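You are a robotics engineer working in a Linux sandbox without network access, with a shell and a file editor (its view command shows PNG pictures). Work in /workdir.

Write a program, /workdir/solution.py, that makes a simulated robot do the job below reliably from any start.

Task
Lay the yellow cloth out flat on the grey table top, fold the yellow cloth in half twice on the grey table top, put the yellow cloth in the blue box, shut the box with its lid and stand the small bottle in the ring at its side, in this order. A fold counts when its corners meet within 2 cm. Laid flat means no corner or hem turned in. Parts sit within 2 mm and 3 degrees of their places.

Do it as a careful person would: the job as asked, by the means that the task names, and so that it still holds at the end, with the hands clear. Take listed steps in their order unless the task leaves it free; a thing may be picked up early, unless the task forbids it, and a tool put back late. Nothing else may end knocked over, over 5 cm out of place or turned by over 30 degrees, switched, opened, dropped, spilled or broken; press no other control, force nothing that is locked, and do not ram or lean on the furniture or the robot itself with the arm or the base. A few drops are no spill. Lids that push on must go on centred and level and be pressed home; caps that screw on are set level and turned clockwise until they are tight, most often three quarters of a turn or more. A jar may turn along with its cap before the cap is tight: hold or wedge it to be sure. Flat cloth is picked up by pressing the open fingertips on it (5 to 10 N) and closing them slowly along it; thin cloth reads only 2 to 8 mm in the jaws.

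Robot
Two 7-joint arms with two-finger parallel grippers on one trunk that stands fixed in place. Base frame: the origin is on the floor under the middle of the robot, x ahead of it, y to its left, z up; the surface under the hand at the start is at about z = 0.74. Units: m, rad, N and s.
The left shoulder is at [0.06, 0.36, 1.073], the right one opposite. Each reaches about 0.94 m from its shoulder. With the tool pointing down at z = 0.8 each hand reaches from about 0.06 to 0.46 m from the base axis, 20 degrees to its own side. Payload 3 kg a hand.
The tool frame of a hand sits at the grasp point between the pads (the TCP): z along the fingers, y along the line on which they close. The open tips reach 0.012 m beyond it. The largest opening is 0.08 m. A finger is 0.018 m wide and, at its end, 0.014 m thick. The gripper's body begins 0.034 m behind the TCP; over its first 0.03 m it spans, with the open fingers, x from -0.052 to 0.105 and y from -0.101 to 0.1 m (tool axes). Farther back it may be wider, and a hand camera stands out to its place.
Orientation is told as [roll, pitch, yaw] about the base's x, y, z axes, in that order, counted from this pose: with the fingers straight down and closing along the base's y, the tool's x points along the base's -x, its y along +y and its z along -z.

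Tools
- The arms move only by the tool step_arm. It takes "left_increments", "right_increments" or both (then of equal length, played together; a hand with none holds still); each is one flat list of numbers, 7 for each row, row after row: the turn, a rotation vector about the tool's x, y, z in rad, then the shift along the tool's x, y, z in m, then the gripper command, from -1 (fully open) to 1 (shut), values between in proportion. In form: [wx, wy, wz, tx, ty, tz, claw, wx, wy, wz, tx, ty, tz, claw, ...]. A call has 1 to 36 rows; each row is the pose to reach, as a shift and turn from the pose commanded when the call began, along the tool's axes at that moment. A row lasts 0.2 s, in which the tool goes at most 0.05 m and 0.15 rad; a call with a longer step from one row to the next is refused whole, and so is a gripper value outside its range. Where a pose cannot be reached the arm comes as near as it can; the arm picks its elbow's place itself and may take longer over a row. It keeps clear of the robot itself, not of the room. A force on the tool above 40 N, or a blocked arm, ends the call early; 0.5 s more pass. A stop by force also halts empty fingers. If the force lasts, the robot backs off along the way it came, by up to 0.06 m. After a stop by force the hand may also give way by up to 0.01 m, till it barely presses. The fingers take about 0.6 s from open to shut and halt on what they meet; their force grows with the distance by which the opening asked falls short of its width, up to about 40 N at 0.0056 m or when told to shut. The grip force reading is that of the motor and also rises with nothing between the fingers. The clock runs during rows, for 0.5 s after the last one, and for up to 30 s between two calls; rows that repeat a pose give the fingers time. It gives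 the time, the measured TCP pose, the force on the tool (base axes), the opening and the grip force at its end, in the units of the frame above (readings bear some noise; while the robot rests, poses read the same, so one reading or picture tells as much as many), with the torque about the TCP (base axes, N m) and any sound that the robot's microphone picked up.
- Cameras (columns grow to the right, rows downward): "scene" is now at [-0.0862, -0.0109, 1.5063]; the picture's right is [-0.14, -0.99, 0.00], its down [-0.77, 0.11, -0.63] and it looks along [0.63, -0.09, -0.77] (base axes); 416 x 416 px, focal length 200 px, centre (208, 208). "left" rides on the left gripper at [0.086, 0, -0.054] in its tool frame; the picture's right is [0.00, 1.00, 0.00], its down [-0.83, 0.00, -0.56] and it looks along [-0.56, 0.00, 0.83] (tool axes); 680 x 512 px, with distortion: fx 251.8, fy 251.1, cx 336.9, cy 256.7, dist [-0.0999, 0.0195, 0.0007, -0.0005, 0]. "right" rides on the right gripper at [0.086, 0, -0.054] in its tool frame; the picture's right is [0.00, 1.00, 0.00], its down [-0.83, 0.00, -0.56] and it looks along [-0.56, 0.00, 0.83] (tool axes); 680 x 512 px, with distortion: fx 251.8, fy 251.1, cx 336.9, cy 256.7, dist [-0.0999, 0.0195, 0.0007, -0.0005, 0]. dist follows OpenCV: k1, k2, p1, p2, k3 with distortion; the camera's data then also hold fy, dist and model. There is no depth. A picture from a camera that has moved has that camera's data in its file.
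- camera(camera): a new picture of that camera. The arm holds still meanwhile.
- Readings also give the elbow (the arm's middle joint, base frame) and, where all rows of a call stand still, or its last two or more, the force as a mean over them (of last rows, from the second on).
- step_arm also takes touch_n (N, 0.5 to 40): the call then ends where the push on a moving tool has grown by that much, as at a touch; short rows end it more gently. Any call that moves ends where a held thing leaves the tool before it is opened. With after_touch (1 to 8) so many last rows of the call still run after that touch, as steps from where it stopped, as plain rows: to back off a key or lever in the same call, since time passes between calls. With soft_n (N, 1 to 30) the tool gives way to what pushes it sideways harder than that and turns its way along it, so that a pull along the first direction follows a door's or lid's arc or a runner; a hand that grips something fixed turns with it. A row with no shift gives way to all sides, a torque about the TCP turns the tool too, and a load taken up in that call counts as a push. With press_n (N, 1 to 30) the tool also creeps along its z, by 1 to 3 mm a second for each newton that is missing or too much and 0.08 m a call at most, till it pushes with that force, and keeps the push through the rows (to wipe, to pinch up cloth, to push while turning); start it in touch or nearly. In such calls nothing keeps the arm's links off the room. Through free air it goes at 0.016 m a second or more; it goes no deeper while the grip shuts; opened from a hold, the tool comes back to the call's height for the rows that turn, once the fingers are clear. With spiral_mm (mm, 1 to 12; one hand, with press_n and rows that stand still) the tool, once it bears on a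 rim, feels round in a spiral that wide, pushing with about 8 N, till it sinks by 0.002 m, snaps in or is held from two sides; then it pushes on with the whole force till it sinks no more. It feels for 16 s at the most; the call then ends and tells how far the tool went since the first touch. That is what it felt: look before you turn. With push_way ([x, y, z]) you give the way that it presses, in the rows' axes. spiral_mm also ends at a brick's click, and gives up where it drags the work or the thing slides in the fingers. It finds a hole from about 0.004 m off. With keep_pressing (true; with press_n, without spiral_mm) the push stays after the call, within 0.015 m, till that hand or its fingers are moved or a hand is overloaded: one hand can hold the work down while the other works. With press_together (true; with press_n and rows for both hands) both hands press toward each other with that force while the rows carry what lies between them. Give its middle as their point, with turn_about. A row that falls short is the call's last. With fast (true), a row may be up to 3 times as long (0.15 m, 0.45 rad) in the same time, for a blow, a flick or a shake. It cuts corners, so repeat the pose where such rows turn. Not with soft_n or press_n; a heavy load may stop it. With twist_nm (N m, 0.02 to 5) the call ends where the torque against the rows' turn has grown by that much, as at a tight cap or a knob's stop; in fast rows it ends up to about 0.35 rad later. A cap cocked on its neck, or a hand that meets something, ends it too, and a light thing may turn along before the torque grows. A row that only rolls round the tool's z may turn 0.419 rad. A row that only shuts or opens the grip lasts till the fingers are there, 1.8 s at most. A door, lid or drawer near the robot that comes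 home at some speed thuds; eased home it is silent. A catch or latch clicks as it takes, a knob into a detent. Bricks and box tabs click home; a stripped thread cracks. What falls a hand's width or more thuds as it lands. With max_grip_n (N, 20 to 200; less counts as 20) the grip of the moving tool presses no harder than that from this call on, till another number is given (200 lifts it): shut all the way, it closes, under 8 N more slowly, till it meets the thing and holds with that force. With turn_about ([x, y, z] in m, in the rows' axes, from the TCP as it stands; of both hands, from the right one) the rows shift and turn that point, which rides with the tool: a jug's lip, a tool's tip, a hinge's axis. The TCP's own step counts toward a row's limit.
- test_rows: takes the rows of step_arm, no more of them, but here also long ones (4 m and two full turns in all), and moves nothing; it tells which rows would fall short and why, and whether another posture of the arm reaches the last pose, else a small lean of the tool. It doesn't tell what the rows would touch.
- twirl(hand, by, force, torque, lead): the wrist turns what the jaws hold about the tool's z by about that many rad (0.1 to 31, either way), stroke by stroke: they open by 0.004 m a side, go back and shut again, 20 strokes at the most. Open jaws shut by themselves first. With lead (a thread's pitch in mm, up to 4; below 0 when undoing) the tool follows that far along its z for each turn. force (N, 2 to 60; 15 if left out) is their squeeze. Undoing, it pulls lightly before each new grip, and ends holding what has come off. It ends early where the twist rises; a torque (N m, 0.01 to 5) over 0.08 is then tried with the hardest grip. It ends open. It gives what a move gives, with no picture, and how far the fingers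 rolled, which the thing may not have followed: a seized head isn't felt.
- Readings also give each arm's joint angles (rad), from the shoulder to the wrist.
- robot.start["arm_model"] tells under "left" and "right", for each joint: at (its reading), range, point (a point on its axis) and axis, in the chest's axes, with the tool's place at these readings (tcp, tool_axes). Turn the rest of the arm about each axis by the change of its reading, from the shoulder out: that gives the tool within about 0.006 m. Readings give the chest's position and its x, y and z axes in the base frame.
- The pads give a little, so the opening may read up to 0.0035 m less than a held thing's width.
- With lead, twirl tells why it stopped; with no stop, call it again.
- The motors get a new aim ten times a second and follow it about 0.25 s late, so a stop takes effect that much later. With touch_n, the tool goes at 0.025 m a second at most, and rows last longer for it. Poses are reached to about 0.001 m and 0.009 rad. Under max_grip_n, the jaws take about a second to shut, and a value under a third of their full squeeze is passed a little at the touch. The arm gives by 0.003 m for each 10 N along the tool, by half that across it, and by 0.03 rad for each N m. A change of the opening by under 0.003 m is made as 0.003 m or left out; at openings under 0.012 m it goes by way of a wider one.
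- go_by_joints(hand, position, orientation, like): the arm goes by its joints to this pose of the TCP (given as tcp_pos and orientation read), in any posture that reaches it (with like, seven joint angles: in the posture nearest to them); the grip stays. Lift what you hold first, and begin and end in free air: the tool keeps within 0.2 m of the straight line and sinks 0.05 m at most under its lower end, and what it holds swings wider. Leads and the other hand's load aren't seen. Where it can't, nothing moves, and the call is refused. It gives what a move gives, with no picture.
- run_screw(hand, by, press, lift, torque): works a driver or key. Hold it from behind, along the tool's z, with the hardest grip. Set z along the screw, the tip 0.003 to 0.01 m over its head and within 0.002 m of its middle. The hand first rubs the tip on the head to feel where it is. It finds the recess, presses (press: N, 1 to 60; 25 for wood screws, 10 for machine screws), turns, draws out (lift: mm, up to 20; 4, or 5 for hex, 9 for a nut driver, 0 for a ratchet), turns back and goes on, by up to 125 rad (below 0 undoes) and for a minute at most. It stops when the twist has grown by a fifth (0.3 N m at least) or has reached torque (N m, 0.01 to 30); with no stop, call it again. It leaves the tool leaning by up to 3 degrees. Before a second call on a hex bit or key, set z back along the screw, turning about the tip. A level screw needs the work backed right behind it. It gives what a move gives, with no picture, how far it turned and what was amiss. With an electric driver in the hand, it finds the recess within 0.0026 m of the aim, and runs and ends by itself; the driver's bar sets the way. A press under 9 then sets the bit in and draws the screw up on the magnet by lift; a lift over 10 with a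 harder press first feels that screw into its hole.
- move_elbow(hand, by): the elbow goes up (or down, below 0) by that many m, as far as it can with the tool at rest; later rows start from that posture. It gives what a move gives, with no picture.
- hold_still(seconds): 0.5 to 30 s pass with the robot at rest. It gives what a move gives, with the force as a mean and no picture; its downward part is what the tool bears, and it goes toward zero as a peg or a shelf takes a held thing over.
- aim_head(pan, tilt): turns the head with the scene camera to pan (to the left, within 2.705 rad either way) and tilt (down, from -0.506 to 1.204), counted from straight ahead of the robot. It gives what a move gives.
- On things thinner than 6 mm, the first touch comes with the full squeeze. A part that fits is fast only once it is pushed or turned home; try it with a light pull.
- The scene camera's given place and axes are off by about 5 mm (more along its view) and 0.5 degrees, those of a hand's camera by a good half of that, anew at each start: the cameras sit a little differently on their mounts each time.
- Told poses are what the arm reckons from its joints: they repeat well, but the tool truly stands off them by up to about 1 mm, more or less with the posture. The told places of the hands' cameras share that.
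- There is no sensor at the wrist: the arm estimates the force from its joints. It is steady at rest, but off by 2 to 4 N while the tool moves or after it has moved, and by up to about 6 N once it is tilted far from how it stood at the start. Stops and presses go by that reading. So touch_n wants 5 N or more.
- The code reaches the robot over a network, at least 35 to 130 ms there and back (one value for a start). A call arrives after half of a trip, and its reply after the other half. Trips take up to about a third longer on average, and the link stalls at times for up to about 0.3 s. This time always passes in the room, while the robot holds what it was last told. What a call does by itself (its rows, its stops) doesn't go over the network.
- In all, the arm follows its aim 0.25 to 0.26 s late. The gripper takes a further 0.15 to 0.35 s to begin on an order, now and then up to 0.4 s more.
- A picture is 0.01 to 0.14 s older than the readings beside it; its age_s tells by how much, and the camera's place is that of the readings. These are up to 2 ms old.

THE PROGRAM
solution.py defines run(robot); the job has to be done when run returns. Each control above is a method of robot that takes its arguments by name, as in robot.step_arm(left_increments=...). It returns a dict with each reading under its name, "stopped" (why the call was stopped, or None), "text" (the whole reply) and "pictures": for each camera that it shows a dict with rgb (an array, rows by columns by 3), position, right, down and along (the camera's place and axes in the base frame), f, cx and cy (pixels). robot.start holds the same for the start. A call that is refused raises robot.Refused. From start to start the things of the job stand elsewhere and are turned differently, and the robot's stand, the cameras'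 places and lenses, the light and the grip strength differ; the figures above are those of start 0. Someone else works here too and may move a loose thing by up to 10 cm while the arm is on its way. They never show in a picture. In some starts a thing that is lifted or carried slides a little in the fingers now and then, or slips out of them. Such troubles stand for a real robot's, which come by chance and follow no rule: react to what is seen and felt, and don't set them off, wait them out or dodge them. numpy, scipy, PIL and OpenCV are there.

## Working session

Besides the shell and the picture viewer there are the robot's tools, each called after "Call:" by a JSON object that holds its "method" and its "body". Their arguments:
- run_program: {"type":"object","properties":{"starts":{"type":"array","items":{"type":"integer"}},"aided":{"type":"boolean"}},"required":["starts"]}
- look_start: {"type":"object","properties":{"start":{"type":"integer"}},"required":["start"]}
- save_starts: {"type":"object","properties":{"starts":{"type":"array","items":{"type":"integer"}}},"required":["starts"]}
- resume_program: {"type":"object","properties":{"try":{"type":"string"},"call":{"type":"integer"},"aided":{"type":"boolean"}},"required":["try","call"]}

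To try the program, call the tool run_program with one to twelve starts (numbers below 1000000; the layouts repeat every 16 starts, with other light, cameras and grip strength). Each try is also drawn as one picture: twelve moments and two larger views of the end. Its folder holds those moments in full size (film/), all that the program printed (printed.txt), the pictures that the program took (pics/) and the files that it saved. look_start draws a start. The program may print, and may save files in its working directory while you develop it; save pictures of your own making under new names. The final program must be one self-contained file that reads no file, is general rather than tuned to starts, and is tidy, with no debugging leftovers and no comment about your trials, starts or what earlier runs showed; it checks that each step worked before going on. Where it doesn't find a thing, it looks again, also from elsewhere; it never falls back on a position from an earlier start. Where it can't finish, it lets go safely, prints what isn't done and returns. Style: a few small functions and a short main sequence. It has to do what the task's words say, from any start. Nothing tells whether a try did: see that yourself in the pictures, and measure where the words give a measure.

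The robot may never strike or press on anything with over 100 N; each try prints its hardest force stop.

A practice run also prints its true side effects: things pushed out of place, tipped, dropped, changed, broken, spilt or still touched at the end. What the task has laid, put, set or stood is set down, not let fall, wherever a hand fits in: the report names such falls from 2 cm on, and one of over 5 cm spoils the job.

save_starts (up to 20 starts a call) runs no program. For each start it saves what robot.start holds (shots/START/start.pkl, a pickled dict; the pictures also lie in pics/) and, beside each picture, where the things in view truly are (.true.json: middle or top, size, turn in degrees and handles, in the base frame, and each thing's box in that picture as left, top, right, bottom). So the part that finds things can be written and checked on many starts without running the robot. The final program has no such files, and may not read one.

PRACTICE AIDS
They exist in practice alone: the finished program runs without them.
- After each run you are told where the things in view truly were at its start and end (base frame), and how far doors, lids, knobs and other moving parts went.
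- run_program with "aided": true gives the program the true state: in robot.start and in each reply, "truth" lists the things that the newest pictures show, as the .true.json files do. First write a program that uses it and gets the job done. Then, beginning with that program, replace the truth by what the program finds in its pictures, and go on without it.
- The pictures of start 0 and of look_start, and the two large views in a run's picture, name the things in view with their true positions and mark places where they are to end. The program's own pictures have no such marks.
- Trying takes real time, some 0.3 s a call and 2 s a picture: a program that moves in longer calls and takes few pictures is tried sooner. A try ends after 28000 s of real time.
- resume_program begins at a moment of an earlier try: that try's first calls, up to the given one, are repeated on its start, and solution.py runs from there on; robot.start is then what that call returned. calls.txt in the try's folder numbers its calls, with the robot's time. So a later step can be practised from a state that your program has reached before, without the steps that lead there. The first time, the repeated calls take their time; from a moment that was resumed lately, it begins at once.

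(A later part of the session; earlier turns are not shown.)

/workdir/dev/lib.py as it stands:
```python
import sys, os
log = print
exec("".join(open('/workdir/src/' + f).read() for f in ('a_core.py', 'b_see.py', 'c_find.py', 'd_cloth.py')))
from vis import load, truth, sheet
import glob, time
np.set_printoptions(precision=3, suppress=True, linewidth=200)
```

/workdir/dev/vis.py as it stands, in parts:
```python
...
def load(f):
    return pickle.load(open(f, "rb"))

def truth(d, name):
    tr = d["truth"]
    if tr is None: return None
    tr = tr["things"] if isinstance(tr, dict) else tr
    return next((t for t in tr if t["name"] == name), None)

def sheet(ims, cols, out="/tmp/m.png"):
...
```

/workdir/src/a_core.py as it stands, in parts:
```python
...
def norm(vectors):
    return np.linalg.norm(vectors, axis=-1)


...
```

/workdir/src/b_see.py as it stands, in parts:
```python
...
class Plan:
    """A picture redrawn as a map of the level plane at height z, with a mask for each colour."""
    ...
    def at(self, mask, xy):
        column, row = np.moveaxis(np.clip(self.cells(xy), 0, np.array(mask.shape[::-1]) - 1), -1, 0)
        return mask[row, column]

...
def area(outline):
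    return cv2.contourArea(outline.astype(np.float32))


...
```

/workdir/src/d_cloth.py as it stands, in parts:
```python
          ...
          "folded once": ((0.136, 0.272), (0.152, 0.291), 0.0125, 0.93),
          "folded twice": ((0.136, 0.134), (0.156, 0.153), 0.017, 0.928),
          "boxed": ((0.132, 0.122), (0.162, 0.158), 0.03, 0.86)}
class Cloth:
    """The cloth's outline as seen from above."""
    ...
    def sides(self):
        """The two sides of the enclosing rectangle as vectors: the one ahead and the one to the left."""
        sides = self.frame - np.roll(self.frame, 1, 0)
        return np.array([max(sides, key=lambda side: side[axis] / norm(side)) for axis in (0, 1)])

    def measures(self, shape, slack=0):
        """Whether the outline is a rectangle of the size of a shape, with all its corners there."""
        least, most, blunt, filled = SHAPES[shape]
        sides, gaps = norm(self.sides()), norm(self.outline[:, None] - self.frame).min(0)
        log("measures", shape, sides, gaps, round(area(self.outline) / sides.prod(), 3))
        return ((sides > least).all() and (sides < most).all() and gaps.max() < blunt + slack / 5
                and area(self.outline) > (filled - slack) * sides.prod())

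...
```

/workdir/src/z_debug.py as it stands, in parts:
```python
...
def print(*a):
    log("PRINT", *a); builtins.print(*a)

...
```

View /tmp/m.png

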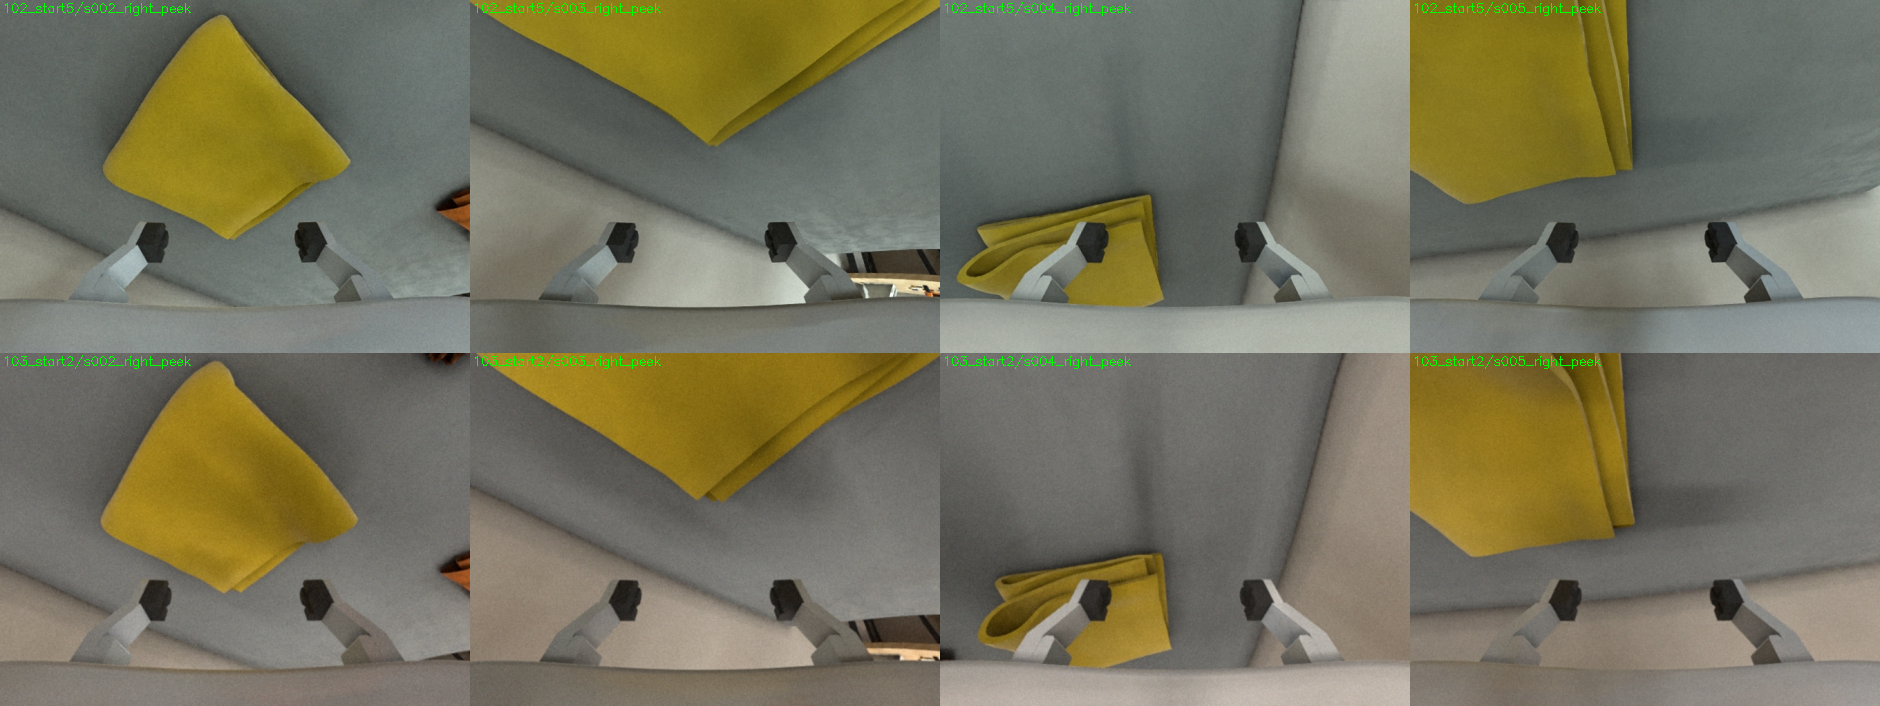

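```bash
cd /workdir/dev; cat > step.py <<'E'
from lib import *
import matplotlib; matplotlib.use('Agg')
E
python -c "import matplotlib" 2>&1; cat > step.py <<'E'
from lib import *
import pickle
I=lambda a:'('+','.join(str(int(round(x*1000))) for x in a)+')'
out=[]
for f in sorted(glob.glob('../runs/*/s*view_cloth*')):
    if int(f.split('/')[2][:3])<60: continue
    d=load(f); t=truth(d,'yellow cloth')
    if not t: continue
    c=np.array(t['own_corners']); dd=norm(c[:,None,:2]-c[:,:2]).max()
    if not (dd<0.06 and 0.24<t['lies_open']<0.33): continue
    cl=Cloth(Plan(d['pic'],0.758,t['centre'],0.2,0.001))
    s=norm(cl.sides())
    if s.max()>0.165 or s.min()<0.12: continue
    a,l=cl.sides()/s[:,None]
    if (c[:,:2].mean(0)-cl.centre)@a<0.03 or (c[:,:2].mean(0)-cl.centre)@l<0.03: continue
    out.append((f,d['pic'],t))
pickle.dump(out,open('/tmp/packs.pkl','wb')); print(len(out))
E
python step.py
```

```text
Traceback (most recent call last):
  File "<string>", line 1, in <module>
    import matplotlib
ModuleNotFoundError: No module named 'matplotlib'
106
```

```bash
cd /workdir/dev; cat > step2.py <<'E'
from lib import *
import lib
lib.log=lambda *a:None
import pickle
I=lambda a:'('+','.join(str(int(round(x*1000))) for x in a)+')'
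def ledge(self):
    ahead,left=self.sides()/norm(self.sides())[:,None]
    corner=self.corner(ahead,left)
    back,inward=np.meshgrid(np.arange(8,40)/1000,np.arange(0,60)/1000)
    xy=corner-back[...,None]*ahead-inward[...,None]*left
    light=np.log(self.plan.at(self.plan.rgb[...,0].astype(np.float32)+1,xy))
    inside=self.plan.at(self.depth,xy)>0.003
    return light,inside
rows=[];ims=[]
for f,pic,t in pickle.load(open('/tmp/packs.pkl','rb')):
    cl=Cloth(Plan(pic,0.758,t['centre'],0.2,0.001)); F=cl.sides()/norm(cl.sides())[:,None]
    c=np.array(t['own_corners']); c=c[np.argsort(-c[:,2])]; dd=norm(c[:,None,:2]-c[:,:2]).max(); q=c[:,:2]@F.T
    light,inside=ledge(cl)
    ok=cl.measures("boxed" if c[:,2].min()>0.7455 and cl.plan.blue.mean()>0.05 else "folded twice")
    im=np.clip((light-np.median(light[40:]))*400+170,0,255).astype(np.uint8).T
    im=cv2.resize(im,None,fx=3,fy=3,interpolation=cv2.INTER_NEAREST); im=np.dstack([im]*3)
    k=cl.corner(*F)@F.T
    cv2.circle(im,(int((k[1]-q[0,1])*3000),3),3,(255,0,0),-1)
    cv2.putText(im,f"{f.split('/')[2][:3]}_{f.split('start')[1][:7]}",(70,12),0,.35,(0,90,0))
    cv2.putText(im,f"{dd*1000:.0f} {'ok' if ok else 'REJ'}",(100,90),0,.5,(0,0,255))
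    ims.append(im)
sheet(ims,10)
E
python step2.py
```

```text
(no output)
```

View /tmp/m.png

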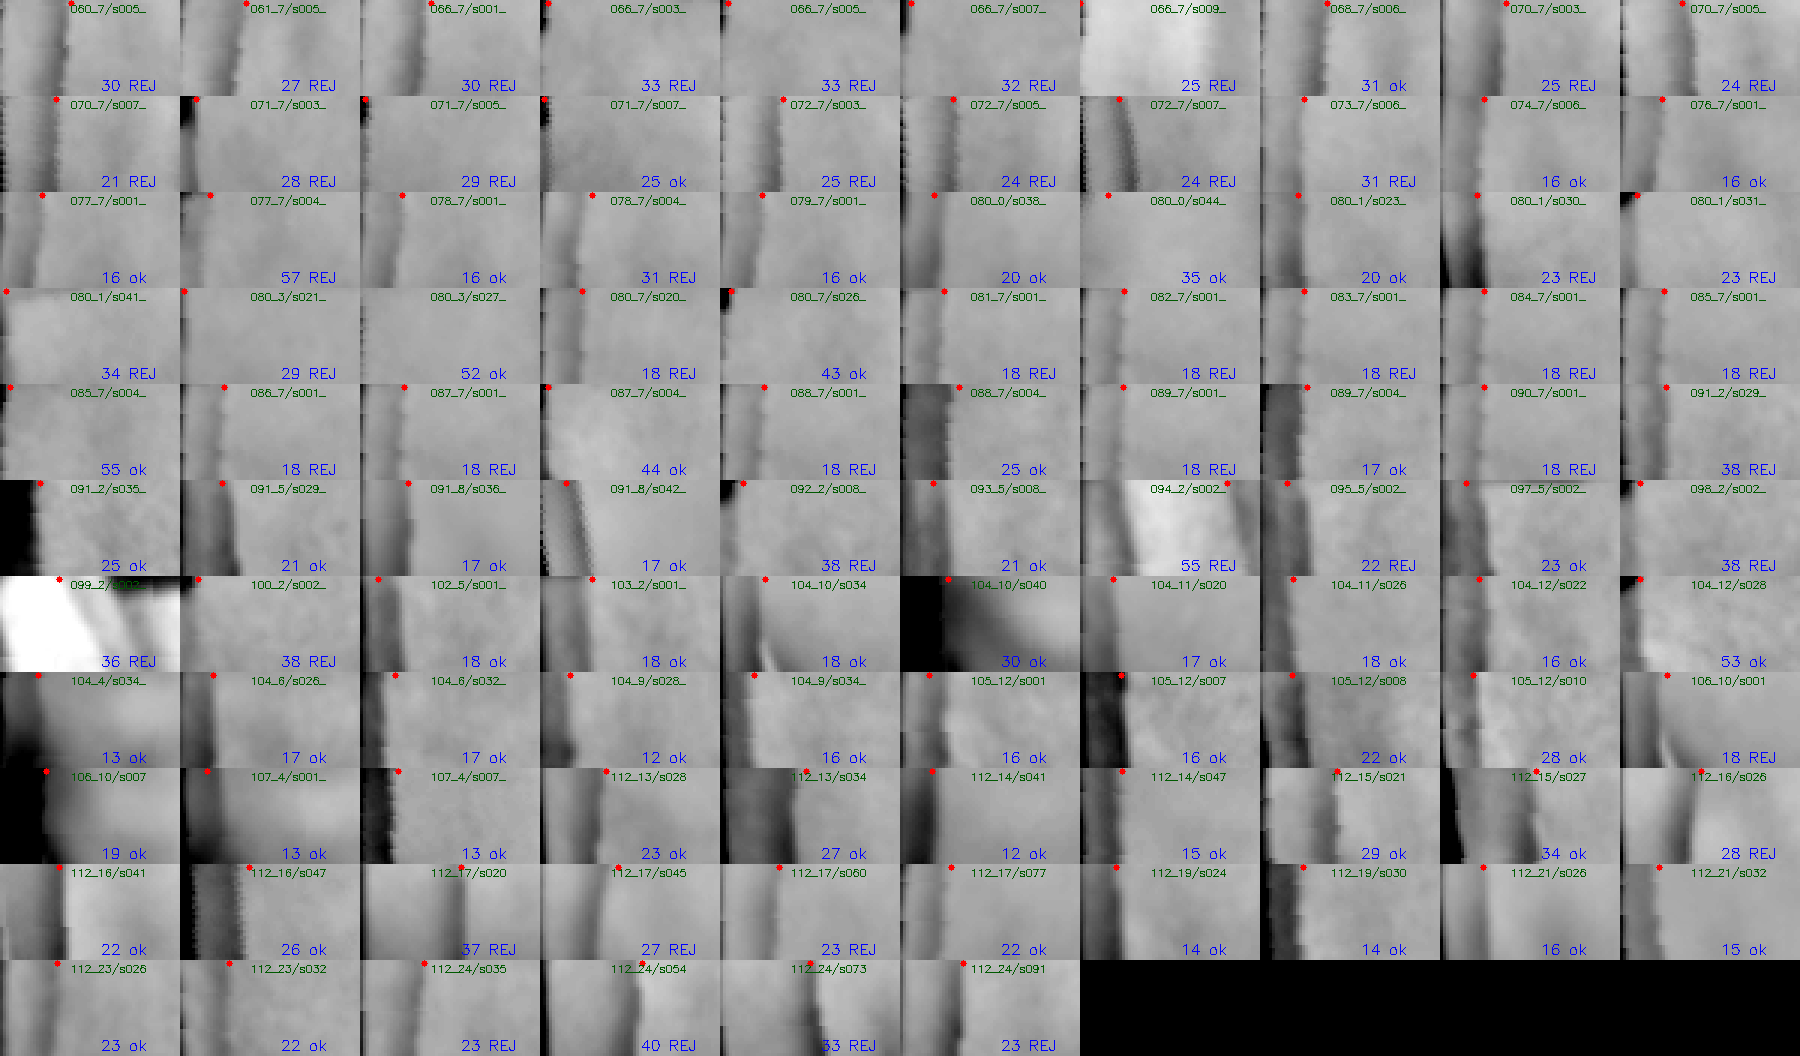

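```bash
cd /workdir/dev; cat > step3.py <<'E'
from lib import *
import lib
lib.log=lambda *a:None
import pickle
I=lambda a:'('+','.join(str(int(round(x*1000))) for x in a)+')'
def ledge(self):
    ahead,left=self.sides()/norm(self.sides())[:,None]
    back,inward=np.meshgrid(np.arange(6,22)/1000,np.arange(0,46)/1000)
    xy=self.corner(ahead,left)-back[...,None]*ahead-inward[...,None]*left
    light=np.log1p(self.plan.at(self.plan.rgb[...,0],xy).mean(1))
    rise=(light[3:]-light[:-3])*(self.plan.at(self.depth,xy).min(1)[:-3]>0.0025)
    return (rise.argmax()+1.5)/1000,rise.max()
rows=[]
for f,pic,t in pickle.load(open('/tmp/packs.pkl','rb')):
    cl=Cloth(Plan(pic,0.758,t['centre'],0.2,0.001)); F=cl.sides()/norm(cl.sides())[:,None]
    c=np.array(t['own_corners']); c=c[np.argsort(-c[:,2])]; dd=norm(c[:,None,:2]-c[:,:2]).max(); q=c[:,:2]@F.T
    boxed=c[:,2].min()>0.7455 and cl.plan.blue.mean()>0.05
    ok=cl.measures("boxed" if boxed else "folded twice")
    e,s=ledge(cl); k=cl.corner(*F)@F.T
    gaps=norm(cl.outline[:,None]-cl.frame).min(0)
    rows.append((e,f"{f.split('/')[2][:3]}_{f.split('start')[1][:7]:8s} {'B' if boxed else 'T'} step {e*1000:.0f} ({s:.2f}) true {1000*(q[:,1].max()-q[0,1]):.0f} max {dd*1000:.0f} {'ok' if ok else 'REJ'} xs {I(q[:,0]-k[0])} ys {I(q[:,1]-k[1])} {I(norm(cl.sides()))} {gaps.max()*1000:.0f} {area(cl.outline)/norm(cl.sides()).prod():.3f}"))
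seen=set()
for e,r in sorted(rows):
    key=r.split('xs')[1][:30]
    if key not in seen: print(r)
    seen.add(key)
E
python step3.py
```

```text
066_7/s009_  T step 4 (0.03) true 16 max 25 REJ xs (-3,-21,-17,-28) ys (0,16,2,6) (160,146) 19 0.887
080_1/s041_  T step 4 (0.03) true 5 max 34 REJ xs (-12,12,6,5) ys (-2,-26,-12,3) (145,145) 14 0.921
080_3/s021_  T step 4 (0.02) true 16 max 29 REJ xs (-11,2,-24,-12) ys (-1,0,14,0) (152,145) 13 0.917
112_15/s027  B step 4 (0.39) true 33 max 34 ok xs (5,-4,-1,0) ys (-32,-3,-7,1) (150,146) 16 0.904
112_16/s047  B step 4 (0.24) true 25 max 26 ok xs (-5,-7,-1,8) ys (-23,-5,2,-6) (137,152) 11 0.922
066_7/s003_  T step 6 (0.01) true 28 max 33 REJ xs (-2,-19,-13,-24) ys (-3,25,7,11) (155,152) 24 0.900
066_7/s005_  T step 6 (0.01) true 28 max 33 REJ xs (-2,-20,-14,-25) ys (-3,25,6,11) (154,152) 24 0.904
087_7/s004_  B step 6 (0.02) true 14 max 44 ok xs (-7,-23,-13,-26) ys (-3,-3,11,-31) (148,146) 12 0.926
071_7/s003_  T step 8 (0.01) true 19 max 28 REJ xs (-6,-18,5,-4) ys (-6,14,-2,3) (145,146) 20 0.919
071_7/s005_  T step 8 (0.01) true 14 max 29 REJ xs (-6,-17,7,-4) ys (-2,12,-4,2) (146,144) 16 0.921
100_2/s002_  T step 8 (0.02) true 14 max 38 REJ xs (0,1,-7,11) ys (-6,-19,8,-25) (144,154) 16 0.910
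104_9/s028_  T step 8 (0.11) true 11 max 12 ok xs (-4,-2,-9,3) ys (-10,1,-2,-5) (144,143) 8 0.947
104_9/s034_  B step 8 (0.15) true 11 max 16 ok xs (-5,-3,-9,4) ys (-11,-1,0,-9) (141,144) 9 0.926
098_2/s002_  T step 10 (0.01) true 14 max 38 REJ xs (-2,1,-9,9) ys (-7,-19,8,-26) (144,154) 17 0.916
104_11/s026  B step 10 (0.12) true 11 max 18 ok xs (-5,-1,-9,8) ys (-11,0,0,-7) (140,141) 9 0.934
104_6/s032_  B step 10 (0.08) true 11 max 17 ok xs (-1,-3,-14,1) ys (-12,-2,0,-7) (144,140) 9 0.944
104_6/s026_  T step 10 (0.14) true 11 max 17 ok xs (1,-2,-12,2) ys (-11,0,0,-6) (144,141) 10 0.956
107_4/s007_  B step 10 (0.27) true 13 max 13 ok xs (-2,-3,-7,-2) ys (-13,0,-5,-9) (146,141) 19 0.919
104_11/s020  T step 12 (0.09) true 13 max 17 ok xs (0,-1,-7,8) ys (-11,2,1,-7) (144,140) 11 0.931
105_12/s010  B step 12 (0.18) true 13 max 28 ok xs (-7,-9,-10,-18) ys (-11,2,-2,-25) (148,138) 8 0.921
112_14/s041  T step 12 (0.15) true 12 max 12 ok xs (-2,-3,-2,1) ys (-11,1,0,-3) (143,138) 9 0.949
112_21/s032  B step 12 (0.10) true 14 max 15 ok xs (0,-6,1,2) ys (-13,0,-6,-3) (144,143) 15 0.931
077_7/s004_  T step 12 (0.02) true 14 max 57 REJ xs (2,-2,-3,-49) ys (-10,3,-10,-28) (144,146) 21 0.894
091_2/s035_  B step 12 (0.21) true 11 max 25 ok xs (0,-6,-2,7) ys (-14,-2,-19,-23) (148,146) 20 0.888
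102_5/s001_  T step 12 (0.13) true 13 max 18 ok xs (-2,2,10,12) ys (-6,6,7,2) (144,139) 11 0.940
104_10/s034  T step 12 (0.11) true 15 max 18 ok xs (-2,-1,-1,5) ys (-15,0,-9,-17) (146,147) 11 0.929
104_10/s040  B step 12 (0.23) true 15 max 30 ok xs (-9,-10,-6,-6) ys (-16,-1,-6,-31) (145,143) 11 0.934
104_4/s034_  T step 12 (0.11) true 13 max 13 ok xs (0,-1,-8,2) ys (-13,0,-3,-11) (148,145) 10 0.940
106_10/s001  T step 12 (0.10) true 15 max 18 REJ xs (-2,-1,-1,5) ys (-16,-1,-10,-18) (148,146) 13 0.923
112_14/s047  B step 12 (0.14) true 15 max 15 ok xs (-1,-3,1,0) ys (-14,1,-2,-9) (139,141) 8 0.927
112_19/s024  T step 12 (0.14) true 14 max 14 ok xs (-3,-6,-1,2) ys (-12,2,-4,-7) (146,143) 11 0.938
112_19/s030  B step 12 (0.17) true 14 max 14 ok xs (-6,-7,-4,1) ys (-15,-1,-3,-8) (142,146) 9 0.930
073_7/s006_  T step 14 (0.07) true 18 max 31 REJ xs (6,7,2,13) ys (-15,-21,3,-26) (145,153) 18 0.921
080_0/s044_  B step 14 (0.01) true 13 max 35 ok xs (-5,-5,-26,-19) ys (-9,4,-25,-19) (149,141) 15 0.907
080_1/s030_  T step 14 (0.16) true 12 max 23 REJ xs (5,0,-4,-6) ys (-12,0,-8,-22) (145,135) 17 0.911
089_7/s004_  B step 14 (0.19) true 15 max 17 ok xs (-1,-4,-12,-16) ys (-16,-1,-16,-13) (155,149) 19 0.906
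091_8/s042_  B step 14 (0.15) true 12 max 17 ok xs (-4,-7,-4,1) ys (-9,3,-2,-12) (153,136) 24 0.884
097_5/s002_  T step 14 (0.11) true 16 max 23 ok xs (-8,-5,9,11) ys (-9,3,7,2) (144,143) 9 0.930
106_10/s007  B step 14 (0.30) true 18 max 19 ok xs (-4,-4,-4,-10) ys (-15,0,-3,2) (148,140) 11 0.933
107_4/s001_  T step 14 (0.12) true 13 max 13 ok xs (2,1,-6,4) ys (-9,4,1,-7) (148,144) 10 0.942
074_7/s006_  T step 14 (0.09) true 16 max 16 ok xs (-1,-2,-8,-7) ys (-15,1,-10,-11) (152,148) 15 0.928
076_7/s001_  T step 14 (0.08) true 16 max 16 ok xs (0,-2,-7,-6) ys (-14,2,-9,-10) (150,147) 16 0.934
078_7/s004_  T step 14 (0.07) true 18 max 31 REJ xs (4,0,-9,-21) ys (-17,0,-10,1) (153,141) 16 0.920
080_0/s038_  T step 14 (0.08) true 17 max 20 ok xs (0,1,-11,-7) ys (-11,1,6,2) (151,141) 11 0.942
080_1/s023_  T step 14 (0.11) true 17 max 20 ok xs (1,0,-9,1) ys (-13,0,4,-5) (145,140) 10 0.954
080_7/s020_  T step 14 (0.08) true 16 max 18 REJ xs (2,-3,-11,-10) ys (-14,1,-14,-15) (158,150) 21 0.913
089_7/s001_  T step 14 (0.07) true 16 max 18 REJ xs (3,-2,-10,-9) ys (-15,1,-15,-16) (157,149) 22 0.917
094_2/s002_  T step 14 (0.14) true 45 max 55 REJ xs (-2,2,-4,7) ys (-49,-59,-4,-8) (147,133) 17 0.927
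103_2/s001_  T step 14 (0.11) true 16 max 18 ok xs (-1,-8,-1,9) ys (-18,-1,-3,-9) (144,145) 15 0.931
104_12/s022  T step 14 (0.12) true 16 max 16 ok xs (-4,-4,-10,-5) ys (-13,3,1,-1) (150,143) 10 0.948
105_12/s007  B step 14 (0.29) true 16 max 16 ok xs (-3,-5,-6,-7) ys (-14,2,-4,-6) (145,145) 8 0.948
105_12/s008  T step 14 (0.14) true 15 max 22 ok xs (-6,-8,-10,-13) ys (-11,4,-1,-17) (149,136) 10 0.929
072_7/s007_  T step 16 (0.09) true 14 max 24 REJ xs (-4,-4,14,4) ys (-13,0,-16,-9) (148,145) 16 0.908
081_7/s001_  T step 16 (0.05) true 16 max 18 REJ xs (2,-3,-11,-10) ys (-15,1,-15,-16) (157,149) 22 0.917
091_2/s029_  T step 16 (0.11) true 17 max 38 REJ xs (7,8,0,17) ys (-15,-26,1,-32) (142,156) 18 0.910
091_8/s036_  T step 16 (0.11) true 17 max 17 ok xs (-7,-7,-10,-2) ys (-16,0,1,-4) (145,145) 9 0.955
093_5/s008_  T step 16 (0.12) true 16 max 21 ok xs (-7,-3,6,8) ys (-11,1,5,0) (146,143) 10 0.930
095_5/s002_  T step 16 (0.11) true 17 max 22 REJ xs (-5,0,9,10) ys (-9,3,8,2) (145,142) 11 0.927
105_12/s001  T step 16 (0.12) true 16 max 16 ok xs (-6,-7,-13,-8) ys (-10,6,4,2) (150,144) 10 0.947
112_17/s077  T step 16 (0.08) true 19 max 22 ok xs (4,-3,-6,-5) ys (-17,-2,2,0) (152,142) 12 0.935
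112_21/s026  T step 16 (0.10) true 15 max 16 ok xs (3,-3,-1,6) ys (-14,1,-6,-5) (145,144) 14 0.941
112_23/s032  B step 16 (0.08) true 22 max 22 ok xs (5,-3,1,-1) ys (-16,3,4,5) (147,142) 15 0.931
088_7/s004_  B step 16 (0.15) true 20 max 25 ok xs (3,-1,-8,-20) ys (-20,0,-16,-10) (156,148) 20 0.897
091_5/s029_  T step 16 (0.14) true 17 max 21 ok xs (-7,-3,6,7) ys (-14,-2,3,-3) (146,143) 11 0.937
070_7/s007_  T step 18 (0.12) true 19 max 21 REJ xs (6,-4,11,0) ys (-19,0,-13,-7) (149,144) 16 0.910
072_7/s005_  T step 18 (0.10) true 19 max 24 REJ xs (-1,-4,14,3) ys (-18,1,-14,-7) (148,143) 14 0.916
085_7/s004_  B step 18 (0.01) true 17 max 55 ok xs (-6,-26,-24,-17) ys (-3,-2,-41,13) (158,136) 15 0.894
112_23/s026  T step 18 (0.07) true 23 max 23 ok xs (3,-4,-2,-3) ys (-19,1,4,2) (153,140) 14 0.939
072_7/s003_  T step 20 (0.11) true 24 max 25 REJ xs (6,-3,15,4) ys (-21,3,-12,-6) (149,146) 18 0.903
112_17/s060  T step 20 (0.07) true 22 max 23 REJ xs (8,1,5,8) ys (-20,2,-21,-19) (150,152) 16 0.912
061_7/s005_  T step 20 (0.08) true 24 max 27 REJ xs (12,2,0,-12) ys (-22,2,-14,-10) (155,151) 21 0.906
070_7/s003_  T step 20 (0.10) true 23 max 25 REJ xs (9,-2,13,2) ys (-22,1,-13,-8) (148,146) 18 0.914
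112_13/s028  T step 20 (0.13) true 23 max 23 ok xs (6,3,3,5) ys (-22,1,-2,-3) (152,145) 12 0.936
112_24/s035  T step 20 (0.11) true 23 max 23 REJ xs (0,-3,-2,-6) ys (-21,1,-15,-12) (152,149) 13 0.913
112_24/s091  T step 20 (0.17) true 22 max 23 REJ xs (7,-1,1,-2) ys (-21,1,-2,-2) (153,147) 16 0.917
066_7/s001_  T step 22 (0.12) true 26 max 30 REJ xs (14,-1,5,-7) ys (-24,2,-16,-12) (152,152) 22 0.908
112_16/s041  T step 22 (0.24) true 22 max 22 ok xs (0,-4,2,7) ys (-20,2,0,0) (142,147) 13 0.929
112_17/s045  T step 22 (0.09) true 27 max 27 REJ xs (6,1,-4,10) ys (-26,1,-9,-13) (146,147) 13 0.899
060_7/s005_  T step 22 (0.13) true 26 max 30 REJ xs (15,0,6,-6) ys (-24,2,-16,-12) (152,151) 23 0.909
068_7/s006_  T step 22 (0.11) true 24 max 31 ok xs (3,2,-6,-19) ys (-22,2,-8,-1) (155,146) 15 0.928
070_7/s005_  T step 24 (0.10) true 22 max 24 REJ xs (7,-3,13,1) ys (-21,2,-12,-7) (149,144) 20 0.911
112_13/s034  B step 24 (0.15) true 27 max 27 ok xs (5,0,3,-1) ys (-29,-2,-6,-10) (145,147) 11 0.920
071_7/s007_  T step 26 (0.01) true 8 max 25 ok xs (-8,-16,5,-4) ys (-1,7,-6,0) (145,142) 13 0.941
092_2/s008_  T step 26 (0.01) true 18 max 38 REJ xs (0,-1,-9,9) ys (-8,-18,10,-24) (144,155) 17 0.909
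112_15/s021  T step 26 (0.14) true 29 max 29 ok xs (2,-2,-5,-4) ys (-26,0,0,3) (152,146) 13 0.935
112_16/s026  T step 26 (0.09) true 28 max 28 REJ xs (2,1,6,11) ys (-27,1,-19,-18) (145,153) 17 0.895
066_7/s007_  T step 26 (0.00) true 27 max 32 REJ xs (-2,-20,-15,-26) ys (-4,23,4,9) (155,152) 24 0.901
080_1/s031_  T step 26 (0.01) true 12 max 23 REJ xs (-2,-7,-11,-14) ys (-6,6,-1,-15) (148,131) 14 0.935
099_2/s002_  T step 30 (0.02) true 21 max 36 REJ xs (-13,-11,-17,-7) ys (-20,-34,1,-4) (150,132) 11 0.913
104_12/s028  B step 30 (0.01) true 15 max 53 ok xs (-10,-12,-15,-18) ys (-7,8,4,-45) (152,139) 17 0.922
112_24/s073  T step 32 (0.16) true 32 max 33 REJ xs (0,-8,4,5) ys (-30,2,1,2) (146,150) 12 0.925
112_24/s054  T step 32 (0.15) true 36 max 40 REJ xs (13,-2,0,-4) ys (-34,-2,0,2) (154,147) 19 0.929
112_17/s020  T step 34 (0.13) true 33 max 37 REJ xs (12,-3,5,8) ys (-34,0,-1,-2) (148,150) 16 0.911
080_3/s027_  B step 36 (0.01) true 11 max 52 ok xs (-10,-16,3,-37) ys (3,-34,3,14) (151,135) 20 0.900
080_7/s026_  B step 44 (0.01) true 15 max 43 ok xs (-7,-21,-14,-29) ys (-4,-4,11,-29) (159,138) 18 0.901
```

```bash
cd /workdir/dev; cat > step4.py <<'E'
from lib import *
import lib
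lib.log=lambda *a:None
import pickle
I=lambda a:'('+','.join(str(int(round(x*1000))) for x in a)+')'
def ledge(self, way, along, start):
    back, inward = np.meshgrid(start + np.arange(16) / 1000, np.arange(46) / 1000)
    xy = self.corner(way, along) - back[..., None] * along - inward[..., None] * way
    light = np.log1p(self.plan.at(self.plan.rgb[..., 0], xy).mean(1))
    rise = (light[3:] - light[:-3]) * (self.plan.at(self.depth, xy).min(1)[:-3] > 0.004)
    return (rise.argmax() + 1.5) / 1000, rise.max()
rows=[]
for f,pic,t in pickle.load(open('/tmp/packs.pkl','rb')):
    cl=Cloth(Plan(pic,0.758,t['centre'],0.2,0.001)); F=cl.sides()/norm(cl.sides())[:,None]
    c=np.array(t['own_corners']); c=c[np.argsort(-c[:,2])]; dd=norm(c[:,None,:2]-c[:,:2]).max(); q=c[:,:2]@F.T
    boxed=c[:,2].min()>0.7455 and cl.plan.blue.mean()>0.05
    ok=cl.measures("boxed" if boxed else "folded twice")
    e,s=ledge(cl,F[1],F[0],0.006); e2,s2=ledge(cl,F[0],F[1],0.022); k=cl.corner(*F)@F.T
    gaps=norm(cl.outline[:,None]-cl.frame).min(0)
    if s>0.04 and e<0.02: rows.append((dd,f"{f.split('/')[2][:3]}_{f.split('start')[1][:7]:8s} {'B' if boxed else 'T'} {e*1000:.1f} ({s:.2f}) {e2*1000:.1f} ({s2:.2f}) max {dd*1000:.0f} {'ok' if ok else 'REJ'} xs {I(q[:,0]-k[0])} ys {I(q[:,1]-k[1])} {I(norm(cl.sides()))} {gaps.max()*1000:.0f} {area(cl.outline)/norm(cl.sides()).prod():.3f}"))
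    elif dd<0.021: print('lost',f,e,s)
seen=set()
for e,r in sorted(rows):
    key=r.split('xs')[1][:30]
    if key not in seen: print(r)
    seen.add(key)
E
python step4.py
```

```text
lost ../runs/080_start7/s020_right_box_cloth-view_cloth.pkl 0.0175 0.018158735011871485
lost ../runs/081_start7/s001_right_run-view_cloth.pkl 0.0345 0.00980030459829262
lost ../runs/082_start7/s001_right_run-view_cloth.pkl 0.0285 0.006438196826861642
lost ../runs/083_start7/s001_right_run-view_cloth.pkl 0.0285 0.006438196826861642
lost ../runs/084_start7/s001_right_run-view_cloth.pkl 0.0285 0.006438196826861642
lost ../runs/085_start7/s001_right_run-view_cloth.pkl 0.0285 0.006438196826861642
lost ../runs/086_start7/s001_right_run-view_cloth.pkl 0.0285 0.006438196826861642
lost ../runs/087_start7/s001_right_run-view_cloth.pkl 0.0285 0.006438196826861642
lost ../runs/088_start7/s001_right_run-view_cloth.pkl 0.0285 0.006438196826861642
lost ../runs/089_start7/s001_right_run-view_cloth.pkl 0.0165 0.0299331634212594
lost ../runs/089_start7/s004_right_run-view_cloth.pkl 0.0165 0.023308988936589614
lost ../runs/090_start7/s001_right_run-view_cloth.pkl 0.0285 0.006438196826861642
lost ../runs/104_start6/s032_right_box_cloth-view_cloth.pkl 0.0155 0.01794501661783965
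112_14/s041  T 11.5 (0.15) 8.5 (0.01) max 12 ok xs (-2,-3,-2,1) ys (-11,1,0,-3) (143,138) 9 0.949
104_9/s028_  T 8.5 (0.11) 5.5 (0.02) max 12 ok xs (-4,-2,-9,3) ys (-10,1,-2,-5) (144,143) 8 0.947
107_4/s007_  B 11.5 (0.19) 6.5 (0.01) max 13 ok xs (-2,-3,-7,-2) ys (-13,0,-5,-9) (146,141) 19 0.919
104_4/s034_  T 12.5 (0.11) 7.5 (0.02) max 13 ok xs (0,-1,-8,2) ys (-13,0,-3,-11) (148,145) 10 0.940
107_4/s001_  T 13.5 (0.12) 2.5 (0.04) max 13 ok xs (2,1,-6,4) ys (-9,4,1,-7) (148,144) 10 0.942
112_19/s030  B 12.5 (0.17) 35.5 (0.01) max 14 ok xs (-6,-7,-4,1) ys (-15,-1,-3,-8) (142,146) 9 0.930
112_19/s024  T 12.5 (0.14) 3.5 (0.01) max 14 ok xs (-3,-6,-1,2) ys (-12,2,-4,-7) (146,143) 11 0.938
112_21/s032  B 12.5 (0.07) 39.5 (0.01) max 15 ok xs (0,-6,1,2) ys (-13,0,-6,-3) (144,143) 15 0.931
112_14/s047  B 12.5 (0.14) 36.5 (0.01) max 15 ok xs (-1,-3,1,0) ys (-14,1,-2,-9) (139,141) 8 0.927
104_12/s022  T 14.5 (0.12) 26.5 (0.02) max 16 ok xs (-4,-4,-10,-5) ys (-13,3,1,-1) (150,143) 10 0.948
105_12/s001  T 15.5 (0.12) 30.5 (0.00) max 16 ok xs (-6,-7,-13,-8) ys (-10,6,4,2) (150,144) 10 0.947
074_7/s006_  T 15.5 (0.08) 16.5 (0.00) max 16 ok xs (-1,-2,-8,-7) ys (-15,1,-10,-11) (152,148) 15 0.928
076_7/s001_  T 14.5 (0.08) 36.5 (0.00) max 16 ok xs (0,-2,-7,-6) ys (-14,2,-9,-10) (150,147) 16 0.934
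104_9/s034_  B 8.5 (0.15) 39.5 (0.02) max 16 ok xs (-5,-3,-9,4) ys (-11,-1,0,-9) (141,144) 9 0.926
105_12/s007  B 14.5 (0.29) 25.5 (0.01) max 16 ok xs (-3,-5,-6,-7) ys (-14,2,-4,-6) (145,145) 8 0.948
112_21/s026  T 15.5 (0.10) 1.5 (0.00) max 16 ok xs (3,-3,-1,6) ys (-14,1,-6,-5) (145,144) 14 0.941
104_11/s020  T 11.5 (0.09) 33.5 (0.00) max 17 ok xs (0,-1,-7,8) ys (-11,2,1,-7) (144,140) 11 0.931
104_6/s026_  T 12.5 (0.08) 7.5 (0.01) max 17 ok xs (1,-2,-12,2) ys (-11,0,0,-6) (144,141) 10 0.956
091_8/s042_  B 13.5 (0.15) 5.5 (0.01) max 17 ok xs (-4,-7,-4,1) ys (-9,3,-2,-12) (153,136) 24 0.884
091_8/s036_  T 15.5 (0.11) 4.5 (0.00) max 17 ok xs (-7,-7,-10,-2) ys (-16,0,1,-4) (145,145) 9 0.955
102_5/s001_  T 12.5 (0.13) 6.5 (0.06) max 18 ok xs (-2,2,10,12) ys (-6,6,7,2) (144,139) 11 0.940
104_10/s034  T 12.5 (0.11) 3.5 (0.00) max 18 ok xs (-2,-1,-1,5) ys (-15,0,-9,-17) (146,147) 11 0.929
106_10/s001  T 12.5 (0.10) 2.5 (0.01) max 18 REJ xs (-2,-1,-1,5) ys (-16,-1,-10,-18) (148,146) 13 0.923
104_11/s026  B 9.5 (0.12) 19.5 (0.01) max 18 ok xs (-5,-1,-9,8) ys (-11,0,0,-7) (140,141) 9 0.934
103_2/s001_  T 14.5 (0.11) 3.5 (0.01) max 18 ok xs (-1,-8,-1,9) ys (-18,-1,-3,-9) (144,145) 15 0.931
106_10/s007  B 13.5 (0.30) 4.5 (0.01) max 19 ok xs (-4,-4,-4,-10) ys (-15,0,-3,2) (148,140) 11 0.933
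080_1/s023_  T 15.5 (0.08) 7.5 (0.01) max 20 ok xs (1,0,-9,1) ys (-13,0,4,-5) (145,140) 10 0.954
080_0/s038_  T 14.5 (0.08) 1.5 (0.00) max 20 ok xs (0,1,-11,-7) ys (-11,1,6,2) (151,141) 11 0.942
093_5/s008_  T 15.5 (0.12) 6.5 (0.12) max 21 ok xs (-7,-3,6,8) ys (-11,1,5,0) (146,143) 10 0.930
070_7/s007_  T 18.5 (0.12) 25.5 (0.00) max 21 REJ xs (6,-4,11,0) ys (-19,0,-13,-7) (149,144) 16 0.910
091_5/s029_  T 16.5 (0.14) 5.5 (0.17) max 21 ok xs (-7,-3,6,7) ys (-14,-2,3,-3) (146,143) 11 0.937
105_12/s008  T 14.5 (0.14) 41.5 (0.01) max 22 ok xs (-6,-8,-10,-13) ys (-11,4,-1,-17) (149,136) 10 0.929
095_5/s002_  T 15.5 (0.11) 6.5 (0.14) max 22 REJ xs (-5,0,9,10) ys (-9,3,8,2) (145,142) 11 0.927
112_23/s032  B 15.5 (0.08) 41.5 (0.01) max 22 ok xs (5,-3,1,-1) ys (-16,3,4,5) (147,142) 15 0.931
080_1/s030_  T 13.5 (0.16) 38.5 (0.00) max 23 REJ xs (5,0,-4,-6) ys (-12,0,-8,-22) (145,135) 17 0.911
112_17/s060  T 19.5 (0.07) 24.5 (0.00) max 23 REJ xs (8,1,5,8) ys (-20,2,-21,-19) (150,152) 16 0.912
097_5/s002_  T 13.5 (0.11) 8.5 (0.18) max 23 ok xs (-8,-5,9,11) ys (-9,3,7,2) (144,143) 9 0.930
112_23/s026  T 18.5 (0.07) 32.5 (0.00) max 23 ok xs (3,-4,-2,-3) ys (-19,1,4,2) (153,140) 14 0.939
072_7/s005_  T 18.5 (0.10) 1.5 (0.00) max 24 REJ xs (-1,-4,14,3) ys (-18,1,-14,-7) (148,143) 14 0.916
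072_7/s007_  T 15.5 (0.09) 1.5 (0.04) max 24 REJ xs (-4,-4,14,4) ys (-13,0,-16,-9) (148,145) 16 0.908
088_7/s004_  B 16.5 (0.15) 4.5 (0.02) max 25 ok xs (3,-1,-8,-20) ys (-20,0,-16,-10) (156,148) 20 0.897
091_2/s035_  B 14.5 (0.07) 1.5 (0.02) max 25 ok xs (0,-6,-2,7) ys (-14,-2,-19,-23) (148,146) 20 0.888
072_7/s003_  T 19.5 (0.11) 27.5 (0.00) max 25 REJ xs (6,-3,15,4) ys (-21,3,-12,-6) (149,146) 18 0.903
112_16/s047  B 19.5 (0.16) 4.5 (0.04) max 26 ok xs (-5,-7,-1,8) ys (-23,-5,2,-6) (137,152) 11 0.922
105_12/s010  B 11.5 (0.18) 8.5 (0.02) max 28 ok xs (-7,-9,-10,-18) ys (-11,2,-2,-25) (148,138) 8 0.921
104_10/s040  B 14.5 (0.10) 34.5 (0.01) max 30 ok xs (-9,-10,-6,-6) ys (-16,-1,-6,-31) (145,143) 11 0.934
073_7/s006_  T 13.5 (0.07) 8.5 (0.00) max 31 REJ xs (6,7,2,13) ys (-15,-21,3,-26) (145,153) 18 0.921
078_7/s004_  T 14.5 (0.07) 9.5 (0.00) max 31 REJ xs (4,0,-9,-21) ys (-17,0,-10,1) (153,141) 16 0.920
091_2/s029_  T 15.5 (0.11) 31.5 (0.00) max 38 REJ xs (7,8,0,17) ys (-15,-26,1,-32) (142,156) 18 0.910
094_2/s002_  T 14.5 (0.14) 1.5 (0.01) max 55 REJ xs (-2,2,-4,7) ys (-49,-59,-4,-8) (147,133) 17 0.927
```

```bash
cd /workdir; grep -nE "STOP|^box|^lid|^knob|^high|measure_box|seat_lid" runs/112_start15/log.txt | cut -c1-230 | tail -40 | head -24; ls shots; python - <<'E'
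import json,glob
for s in range(16):
    T={}
    for f in glob.glob(f'/workdir/shots/{s}/**/*.true.json',recursive=True):
        d=json.load(open(f)); d=d['things'] if isinstance(d,dict) else d
        for t in d: T[t['name']]=t
    if s==0: print(T.keys(), T.get('blue box'))
    print(s,{k[:8]:[round(v,2) for v in (t.get('centre') or t.get('top'))[:2]] for k,t in T.items() if any(w in k for w in ('box','lid','bottle','table','orange'))})
E
```

```text
6:t=11.4 measure_box R [ 0.432 -0.773  0.976  1.365 -0.002 -0.002] F=[1.8, 0.0, -2.1] w=0.08 gf=0 E=[ 0.15 -0.45  1.37] q=[-0.7  0.1 -0.2  2.2  0.   0.8 -2.2] 
7:  shot 3 right find_box-measure_box [[0.496, -0.432, 0.742], [0.524, -0.547, 0.745], [0.624, -0.51, 0.752], [0.592, -0.339, 0.743]] 0.44
8:t=14.4 measure_box R [ 0.432 -0.772  0.925 -0.038  0.002  0.002] F=[0.6, -0.6, -1.3] w=0.08 gf=0 E=[ 0.17 -0.46  1.36] q=[-0.5  0.2 -0.3  2.2  0.1  0.7 -0.9] 
9:  shot 4 right find_box-measure_box [[0.496, -0.432, 0.742], [0.524, -0.547, 0.745], [0.624, -0.51, 0.752], [0.592, -0.339, 0.743]] 0.44
10:t=17.4 measure_box R [ 0.432 -0.771  0.975 -1.442 -0.007 -0.003] F=[1.1, 0.0, -2.2] w=0.08 gf=0 E=[ 0.16 -0.44  1.37] q=[-0.4  0.1 -0.4  2.2  0.1  0.8  0.6] 
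11:  shot 5 right find_box-measure_box [[0.496, -0.432, 0.742], [0.524, -0.547, 0.745], [0.624, -0.51, 0.752], [0.592, -0.339, 0.743]] 0.44
12:box [ 0.4268 -0.775   0.785   0.0143  0.      0.    ] [-0.0005 -0.0042 -0.0041 -0.0006 -0.0006  0.0008] 0.9169354838709676
44:t=80.4 pinch R [ 0.718 -0.156  0.765 -0.082 -0.001 -0.003] F=[0.2, 0.0, -0.9] w=0.0 gf=28 E=[ 0.34 -0.26  1.22] q=[ 0.4  0.9 -0.1  1.6  0.1  0.7  0.3] STOP stopped in row 1 (right hand): the held thing left the tool; the comman
61:t=114.3 carry_spread L [ 0.694  0.129  1.1   -1.572 -0.004 -0.004] F=[-0.7, -2.3, 0.8] w=0.0044 gf=43 E=[0.25 0.31 1.33] q=[ 0.2  0.4  0.2  1.5 -0.1  1.3 -1.2] R [ 0.693 -0.128  1.099  1.571 -0.003  0.005] F=[-0.9, 2.7, -1.3] w
81:t=151.8 carry_spread L [ 0.693  0.125  1.1   -1.569  0.002 -0.003] F=[-0.4, -1.5, 0.8] w=0.005 gf=8 E=[0.25 0.3  1.33] q=[ 0.3  0.4  0.1  1.5 -0.1  1.3 -1.2] R [ 0.694 -0.126  1.101  1.569  0.     0.003] F=[-0.4, 2.4, -1.1] w=0
136:t=233.3 measure_box R [ 0.426 -0.777  0.976  1.352 -0.004  0.003] F=[-0.1, 0.2, -1.2] w=0.08 gf=0 E=[ 0.15 -0.44  1.37] q=[-0.4  0.1 -0.4  2.2  0.1  0.8 -2.3] 
137:  shot 23 right find_box-measure_box [[0.836, -0.005, 0.763], [0.835, 0.021, 0.759], [0.832, 0.021, 0.752], [0.833, 0.024, 0.743]] 0.28
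138:t=238.6 measure_box R [ 0.425 -0.777  0.925 -0.045  0.     0.002] F=[1.0, -0.3, -0.3] w=0.08 gf=0 E=[ 0.17 -0.47  1.36] q=[-0.7  0.2 -0.1  2.2  0.   0.7 -0.8] 
139:  shot 24 right find_box-measure_box [[0.836, -0.005, 0.763], [0.835, 0.021, 0.759], [0.832, 0.021, 0.752], [0.833, 0.024, 0.743]] 0.28
140:t=241.6 measure_box R [ 0.426 -0.776  0.975 -1.456 -0.004 -0.007] F=[0.5, -0.2, -0.6] w=0.08 gf=0 E=[ 0.15 -0.45  1.38] q=[-0.6  0.1 -0.3  2.2  0.1  0.8  0.6] 
141:  shot 25 right find_box-measure_box [[0.836, -0.005, 0.763], [0.835, 0.021, 0.759], [0.832, 0.021, 0.752], [0.833, 0.024, 0.743]] 0.28
142:box [ 0.4268 -0.7754  0.785   0.0142  0.      0.    ] [ 0.0001 -0.0001  0.0001 -0.0004 -0.0012 -0.0007] 0.9266129032258064
168:knob [ 0.6444 -0.5741  0.7661]
172:t=289.3 measure_box R [ 0.425 -0.776  0.976  1.358  0.006  0.006] F=[1.3, -0.1, -1.5] w=0.08 gf=0 E=[ 0.14 -0.45  1.38] q=[-0.8  0.1 -0.   2.2  0.   0.9 -2.2] 
173:  shot 32 right find_box-measure_box [[0.492, -0.721, 0.765], [0.481, -0.692, 0.761], [0.484, -0.696, 0.753], [0.485, -0.688, 0.748]] 0.28
174:t=292.4 measure_box R [ 0.427 -0.776  0.924 -0.057 -0.003  0.   ] F=[1.2, -0.5, -0.6] w=0.08 gf=0 E=[ 0.16 -0.47  1.36] q=[-0.8  0.2 -0.1  2.2  0.   0.7 -0.8] 
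175:  shot 33 right find_box-measure_box [[0.492, -0.721, 0.765], [0.481, -0.692, 0.761], [0.484, -0.696, 0.753], [0.485, -0.688, 0.748]] 0.28
176:t=295.4 measure_box R [ 0.425 -0.776  0.976 -1.452 -0.004 -0.   ] F=[0.3, -0.3, -1.6] w=0.08 gf=0 E=[ 0.15 -0.45  1.37] q=[-0.6  0.1 -0.2  2.2  0.   0.8  0.6] 
177:  shot 34 right find_box-measure_box [[0.492, -0.721, 0.765], [0.481, -0.692, 0.761], [0.484, -0.696, 0.753], [0.485, -0.688, 0.748]] 0.28
0
1
10
11
12
13
14
15
2
3
4
5
6
7
8
9
dict_keys(['yellow cloth', 'grey table top', 'cloth box', 'blue box', 'blue lid', 'small bottle', 'folded orange t-shirt', 'orange t-shirt']) {'name': 'blue box', 'centre': [0.367, -0.68, 0.762], 'size': [0.223, 0.186, 0.045], 'yaw': -115.0, 'tilt': 0, 'foot_top_z': [0.74, 0.785]}
0 {'grey tab': [0.6, -0.2], 'cloth bo': [0.38, -0.66], 'blue box': [0.37, -0.68], 'blue lid': [0.74, -0.68], 'small bo': [0.56, -0.78], 'folded o': [0.45, -0.16], 'orange t': [0.47, 0.23]}
1 {'grey tab': [0.6, -0.15], 'cloth bo': [0.38, -0.67], 'blue box': [0.38, -0.69], 'blue lid': [0.74, -0.51], 'small bo': [0.55, -0.82], 'folded o': [0.45, -0.11]}
2 {'grey tab': [0.65, -0.15], 'cloth bo': [0.42, -0.61], 'blue box': [0.42, -0.63], 'blue lid': [0.82, -0.68], 'small bo': [0.57, -0.76], 'folded o': [0.5, -0.11], 'orange t': [0.52, 0.28]}
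3 {'grey tab': [0.65, -0.15], 'cloth bo': [0.44, -0.69], 'blue box': [0.44, -0.67], 'blue lid': [0.75, -0.64], 'small bo': [0.65, -0.79], 'folded o': [0.5, -0.11]}
4 {'grey tab': [0.6, -0.15], 'cloth bo': [0.38, -0.59], 'blue box': [0.38, -0.61], 'blue lid': [0.61, -0.6], 'small bo': [0.46, -0.78], 'folded o': [0.45, -0.11], 'orange t': [0.47, 0.28]}
5 {'grey tab': [0.65, -0.15], 'cloth bo': [0.4, -0.67], 'blue box': [0.4, -0.69], 'blue lid': [0.73, -0.62], 'small bo': [0.58, -0.8], 'folded o': [0.5, -0.11], 'orange t': [0.52, 0.28]}
6 {'grey tab': [0.65, -0.15], 'cloth bo': [0.42, -0.68], 'blue box': [0.42, -0.69], 'blue lid': [0.72, -0.61], 'small bo': [0.58, -0.8], 'folded o': [0.5, -0.11], 'orange t': [0.52, 0.28]}
7 {'grey tab': [0.6, -0.2], 'cloth bo': [0.36, -0.7], 'blue box': [0.37, -0.72], 'blue lid': [0.64, -0.64], 'small bo': [0.57, -0.82], 'folded o': [0.45, -0.16], 'orange t': [0.47, 0.23]}
8 {'grey tab': [0.65, -0.15], 'cloth bo': [0.46, -0.66], 'blue box': [0.45, -0.64], 'blue lid': [0.83, -0.7], 'small bo': [0.65, -0.71], 'folded o': [0.5, -0.11], 'orange t': [0.52, 0.28]}
9 {'grey tab': [0.6, -0.15], 'cloth bo': [0.39, -0.69], 'blue box': [0.39, -0.71], 'blue lid': [0.76, -0.49], 'small bo': [0.66, -0.71], 'folded o': [0.45, -0.11]}
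10 {'grey tab': [0.65, -0.15], 'cloth bo': [0.41, -0.73], 'blue box': [0.41, -0.75], 'blue lid': [0.77, -0.62], 'small bo': [0.56, -0.73], 'folded o': [0.5, -0.11], 'orange t': [0.52, 0.28]}
11 {'grey tab': [0.6, -0.15], 'cloth bo': [0.37, -0.67], 'blue box': [0.37, -0.69], 'blue lid': [0.64, -0.72], 'small bo': [0.36, -0.84], 'folded o': [0.45, -0.11], 'orange t': [0.47, 0.28]}
12 {'grey tab': [0.65, -0.15], 'cloth bo': [0.48, -0.71], 'blue box': [0.48, -0.73], 'blue lid': [0.75, -0.56], 'small bo': [0.69, -0.73], 'folded o': [0.5, -0.11], 'orange t': [0.52, 0.28]}
13 {'grey tab': [0.6, -0.15], 'cloth bo': [0.42, -0.7], 'blue box': [0.42, -0.72], 'blue lid': [0.75, -0.61], 'small bo': [0.62, -0.81], 'folded o': [0.45, -0.11]}
14 {'grey tab': [0.6, -0.15], 'cloth bo': [0.42, -0.62], 'blue box': [0.42, -0.64], 'blue lid': [0.68, -0.69], 'small bo': [0.43, -0.82], 'folded o': [0.45, -0.11], 'orange t': [0.47, 0.28]}
15 {'grey tab': [0.65, -0.15], 'cloth bo': [0.43, -0.78], 'blue box': [0.41, -0.78], 'blue lid': [0.64, -0.57], 'small bo': [0.69, -0.75], 'folded o': [0.5, -0.11], 'orange t': [0.52, 0.28]}
```

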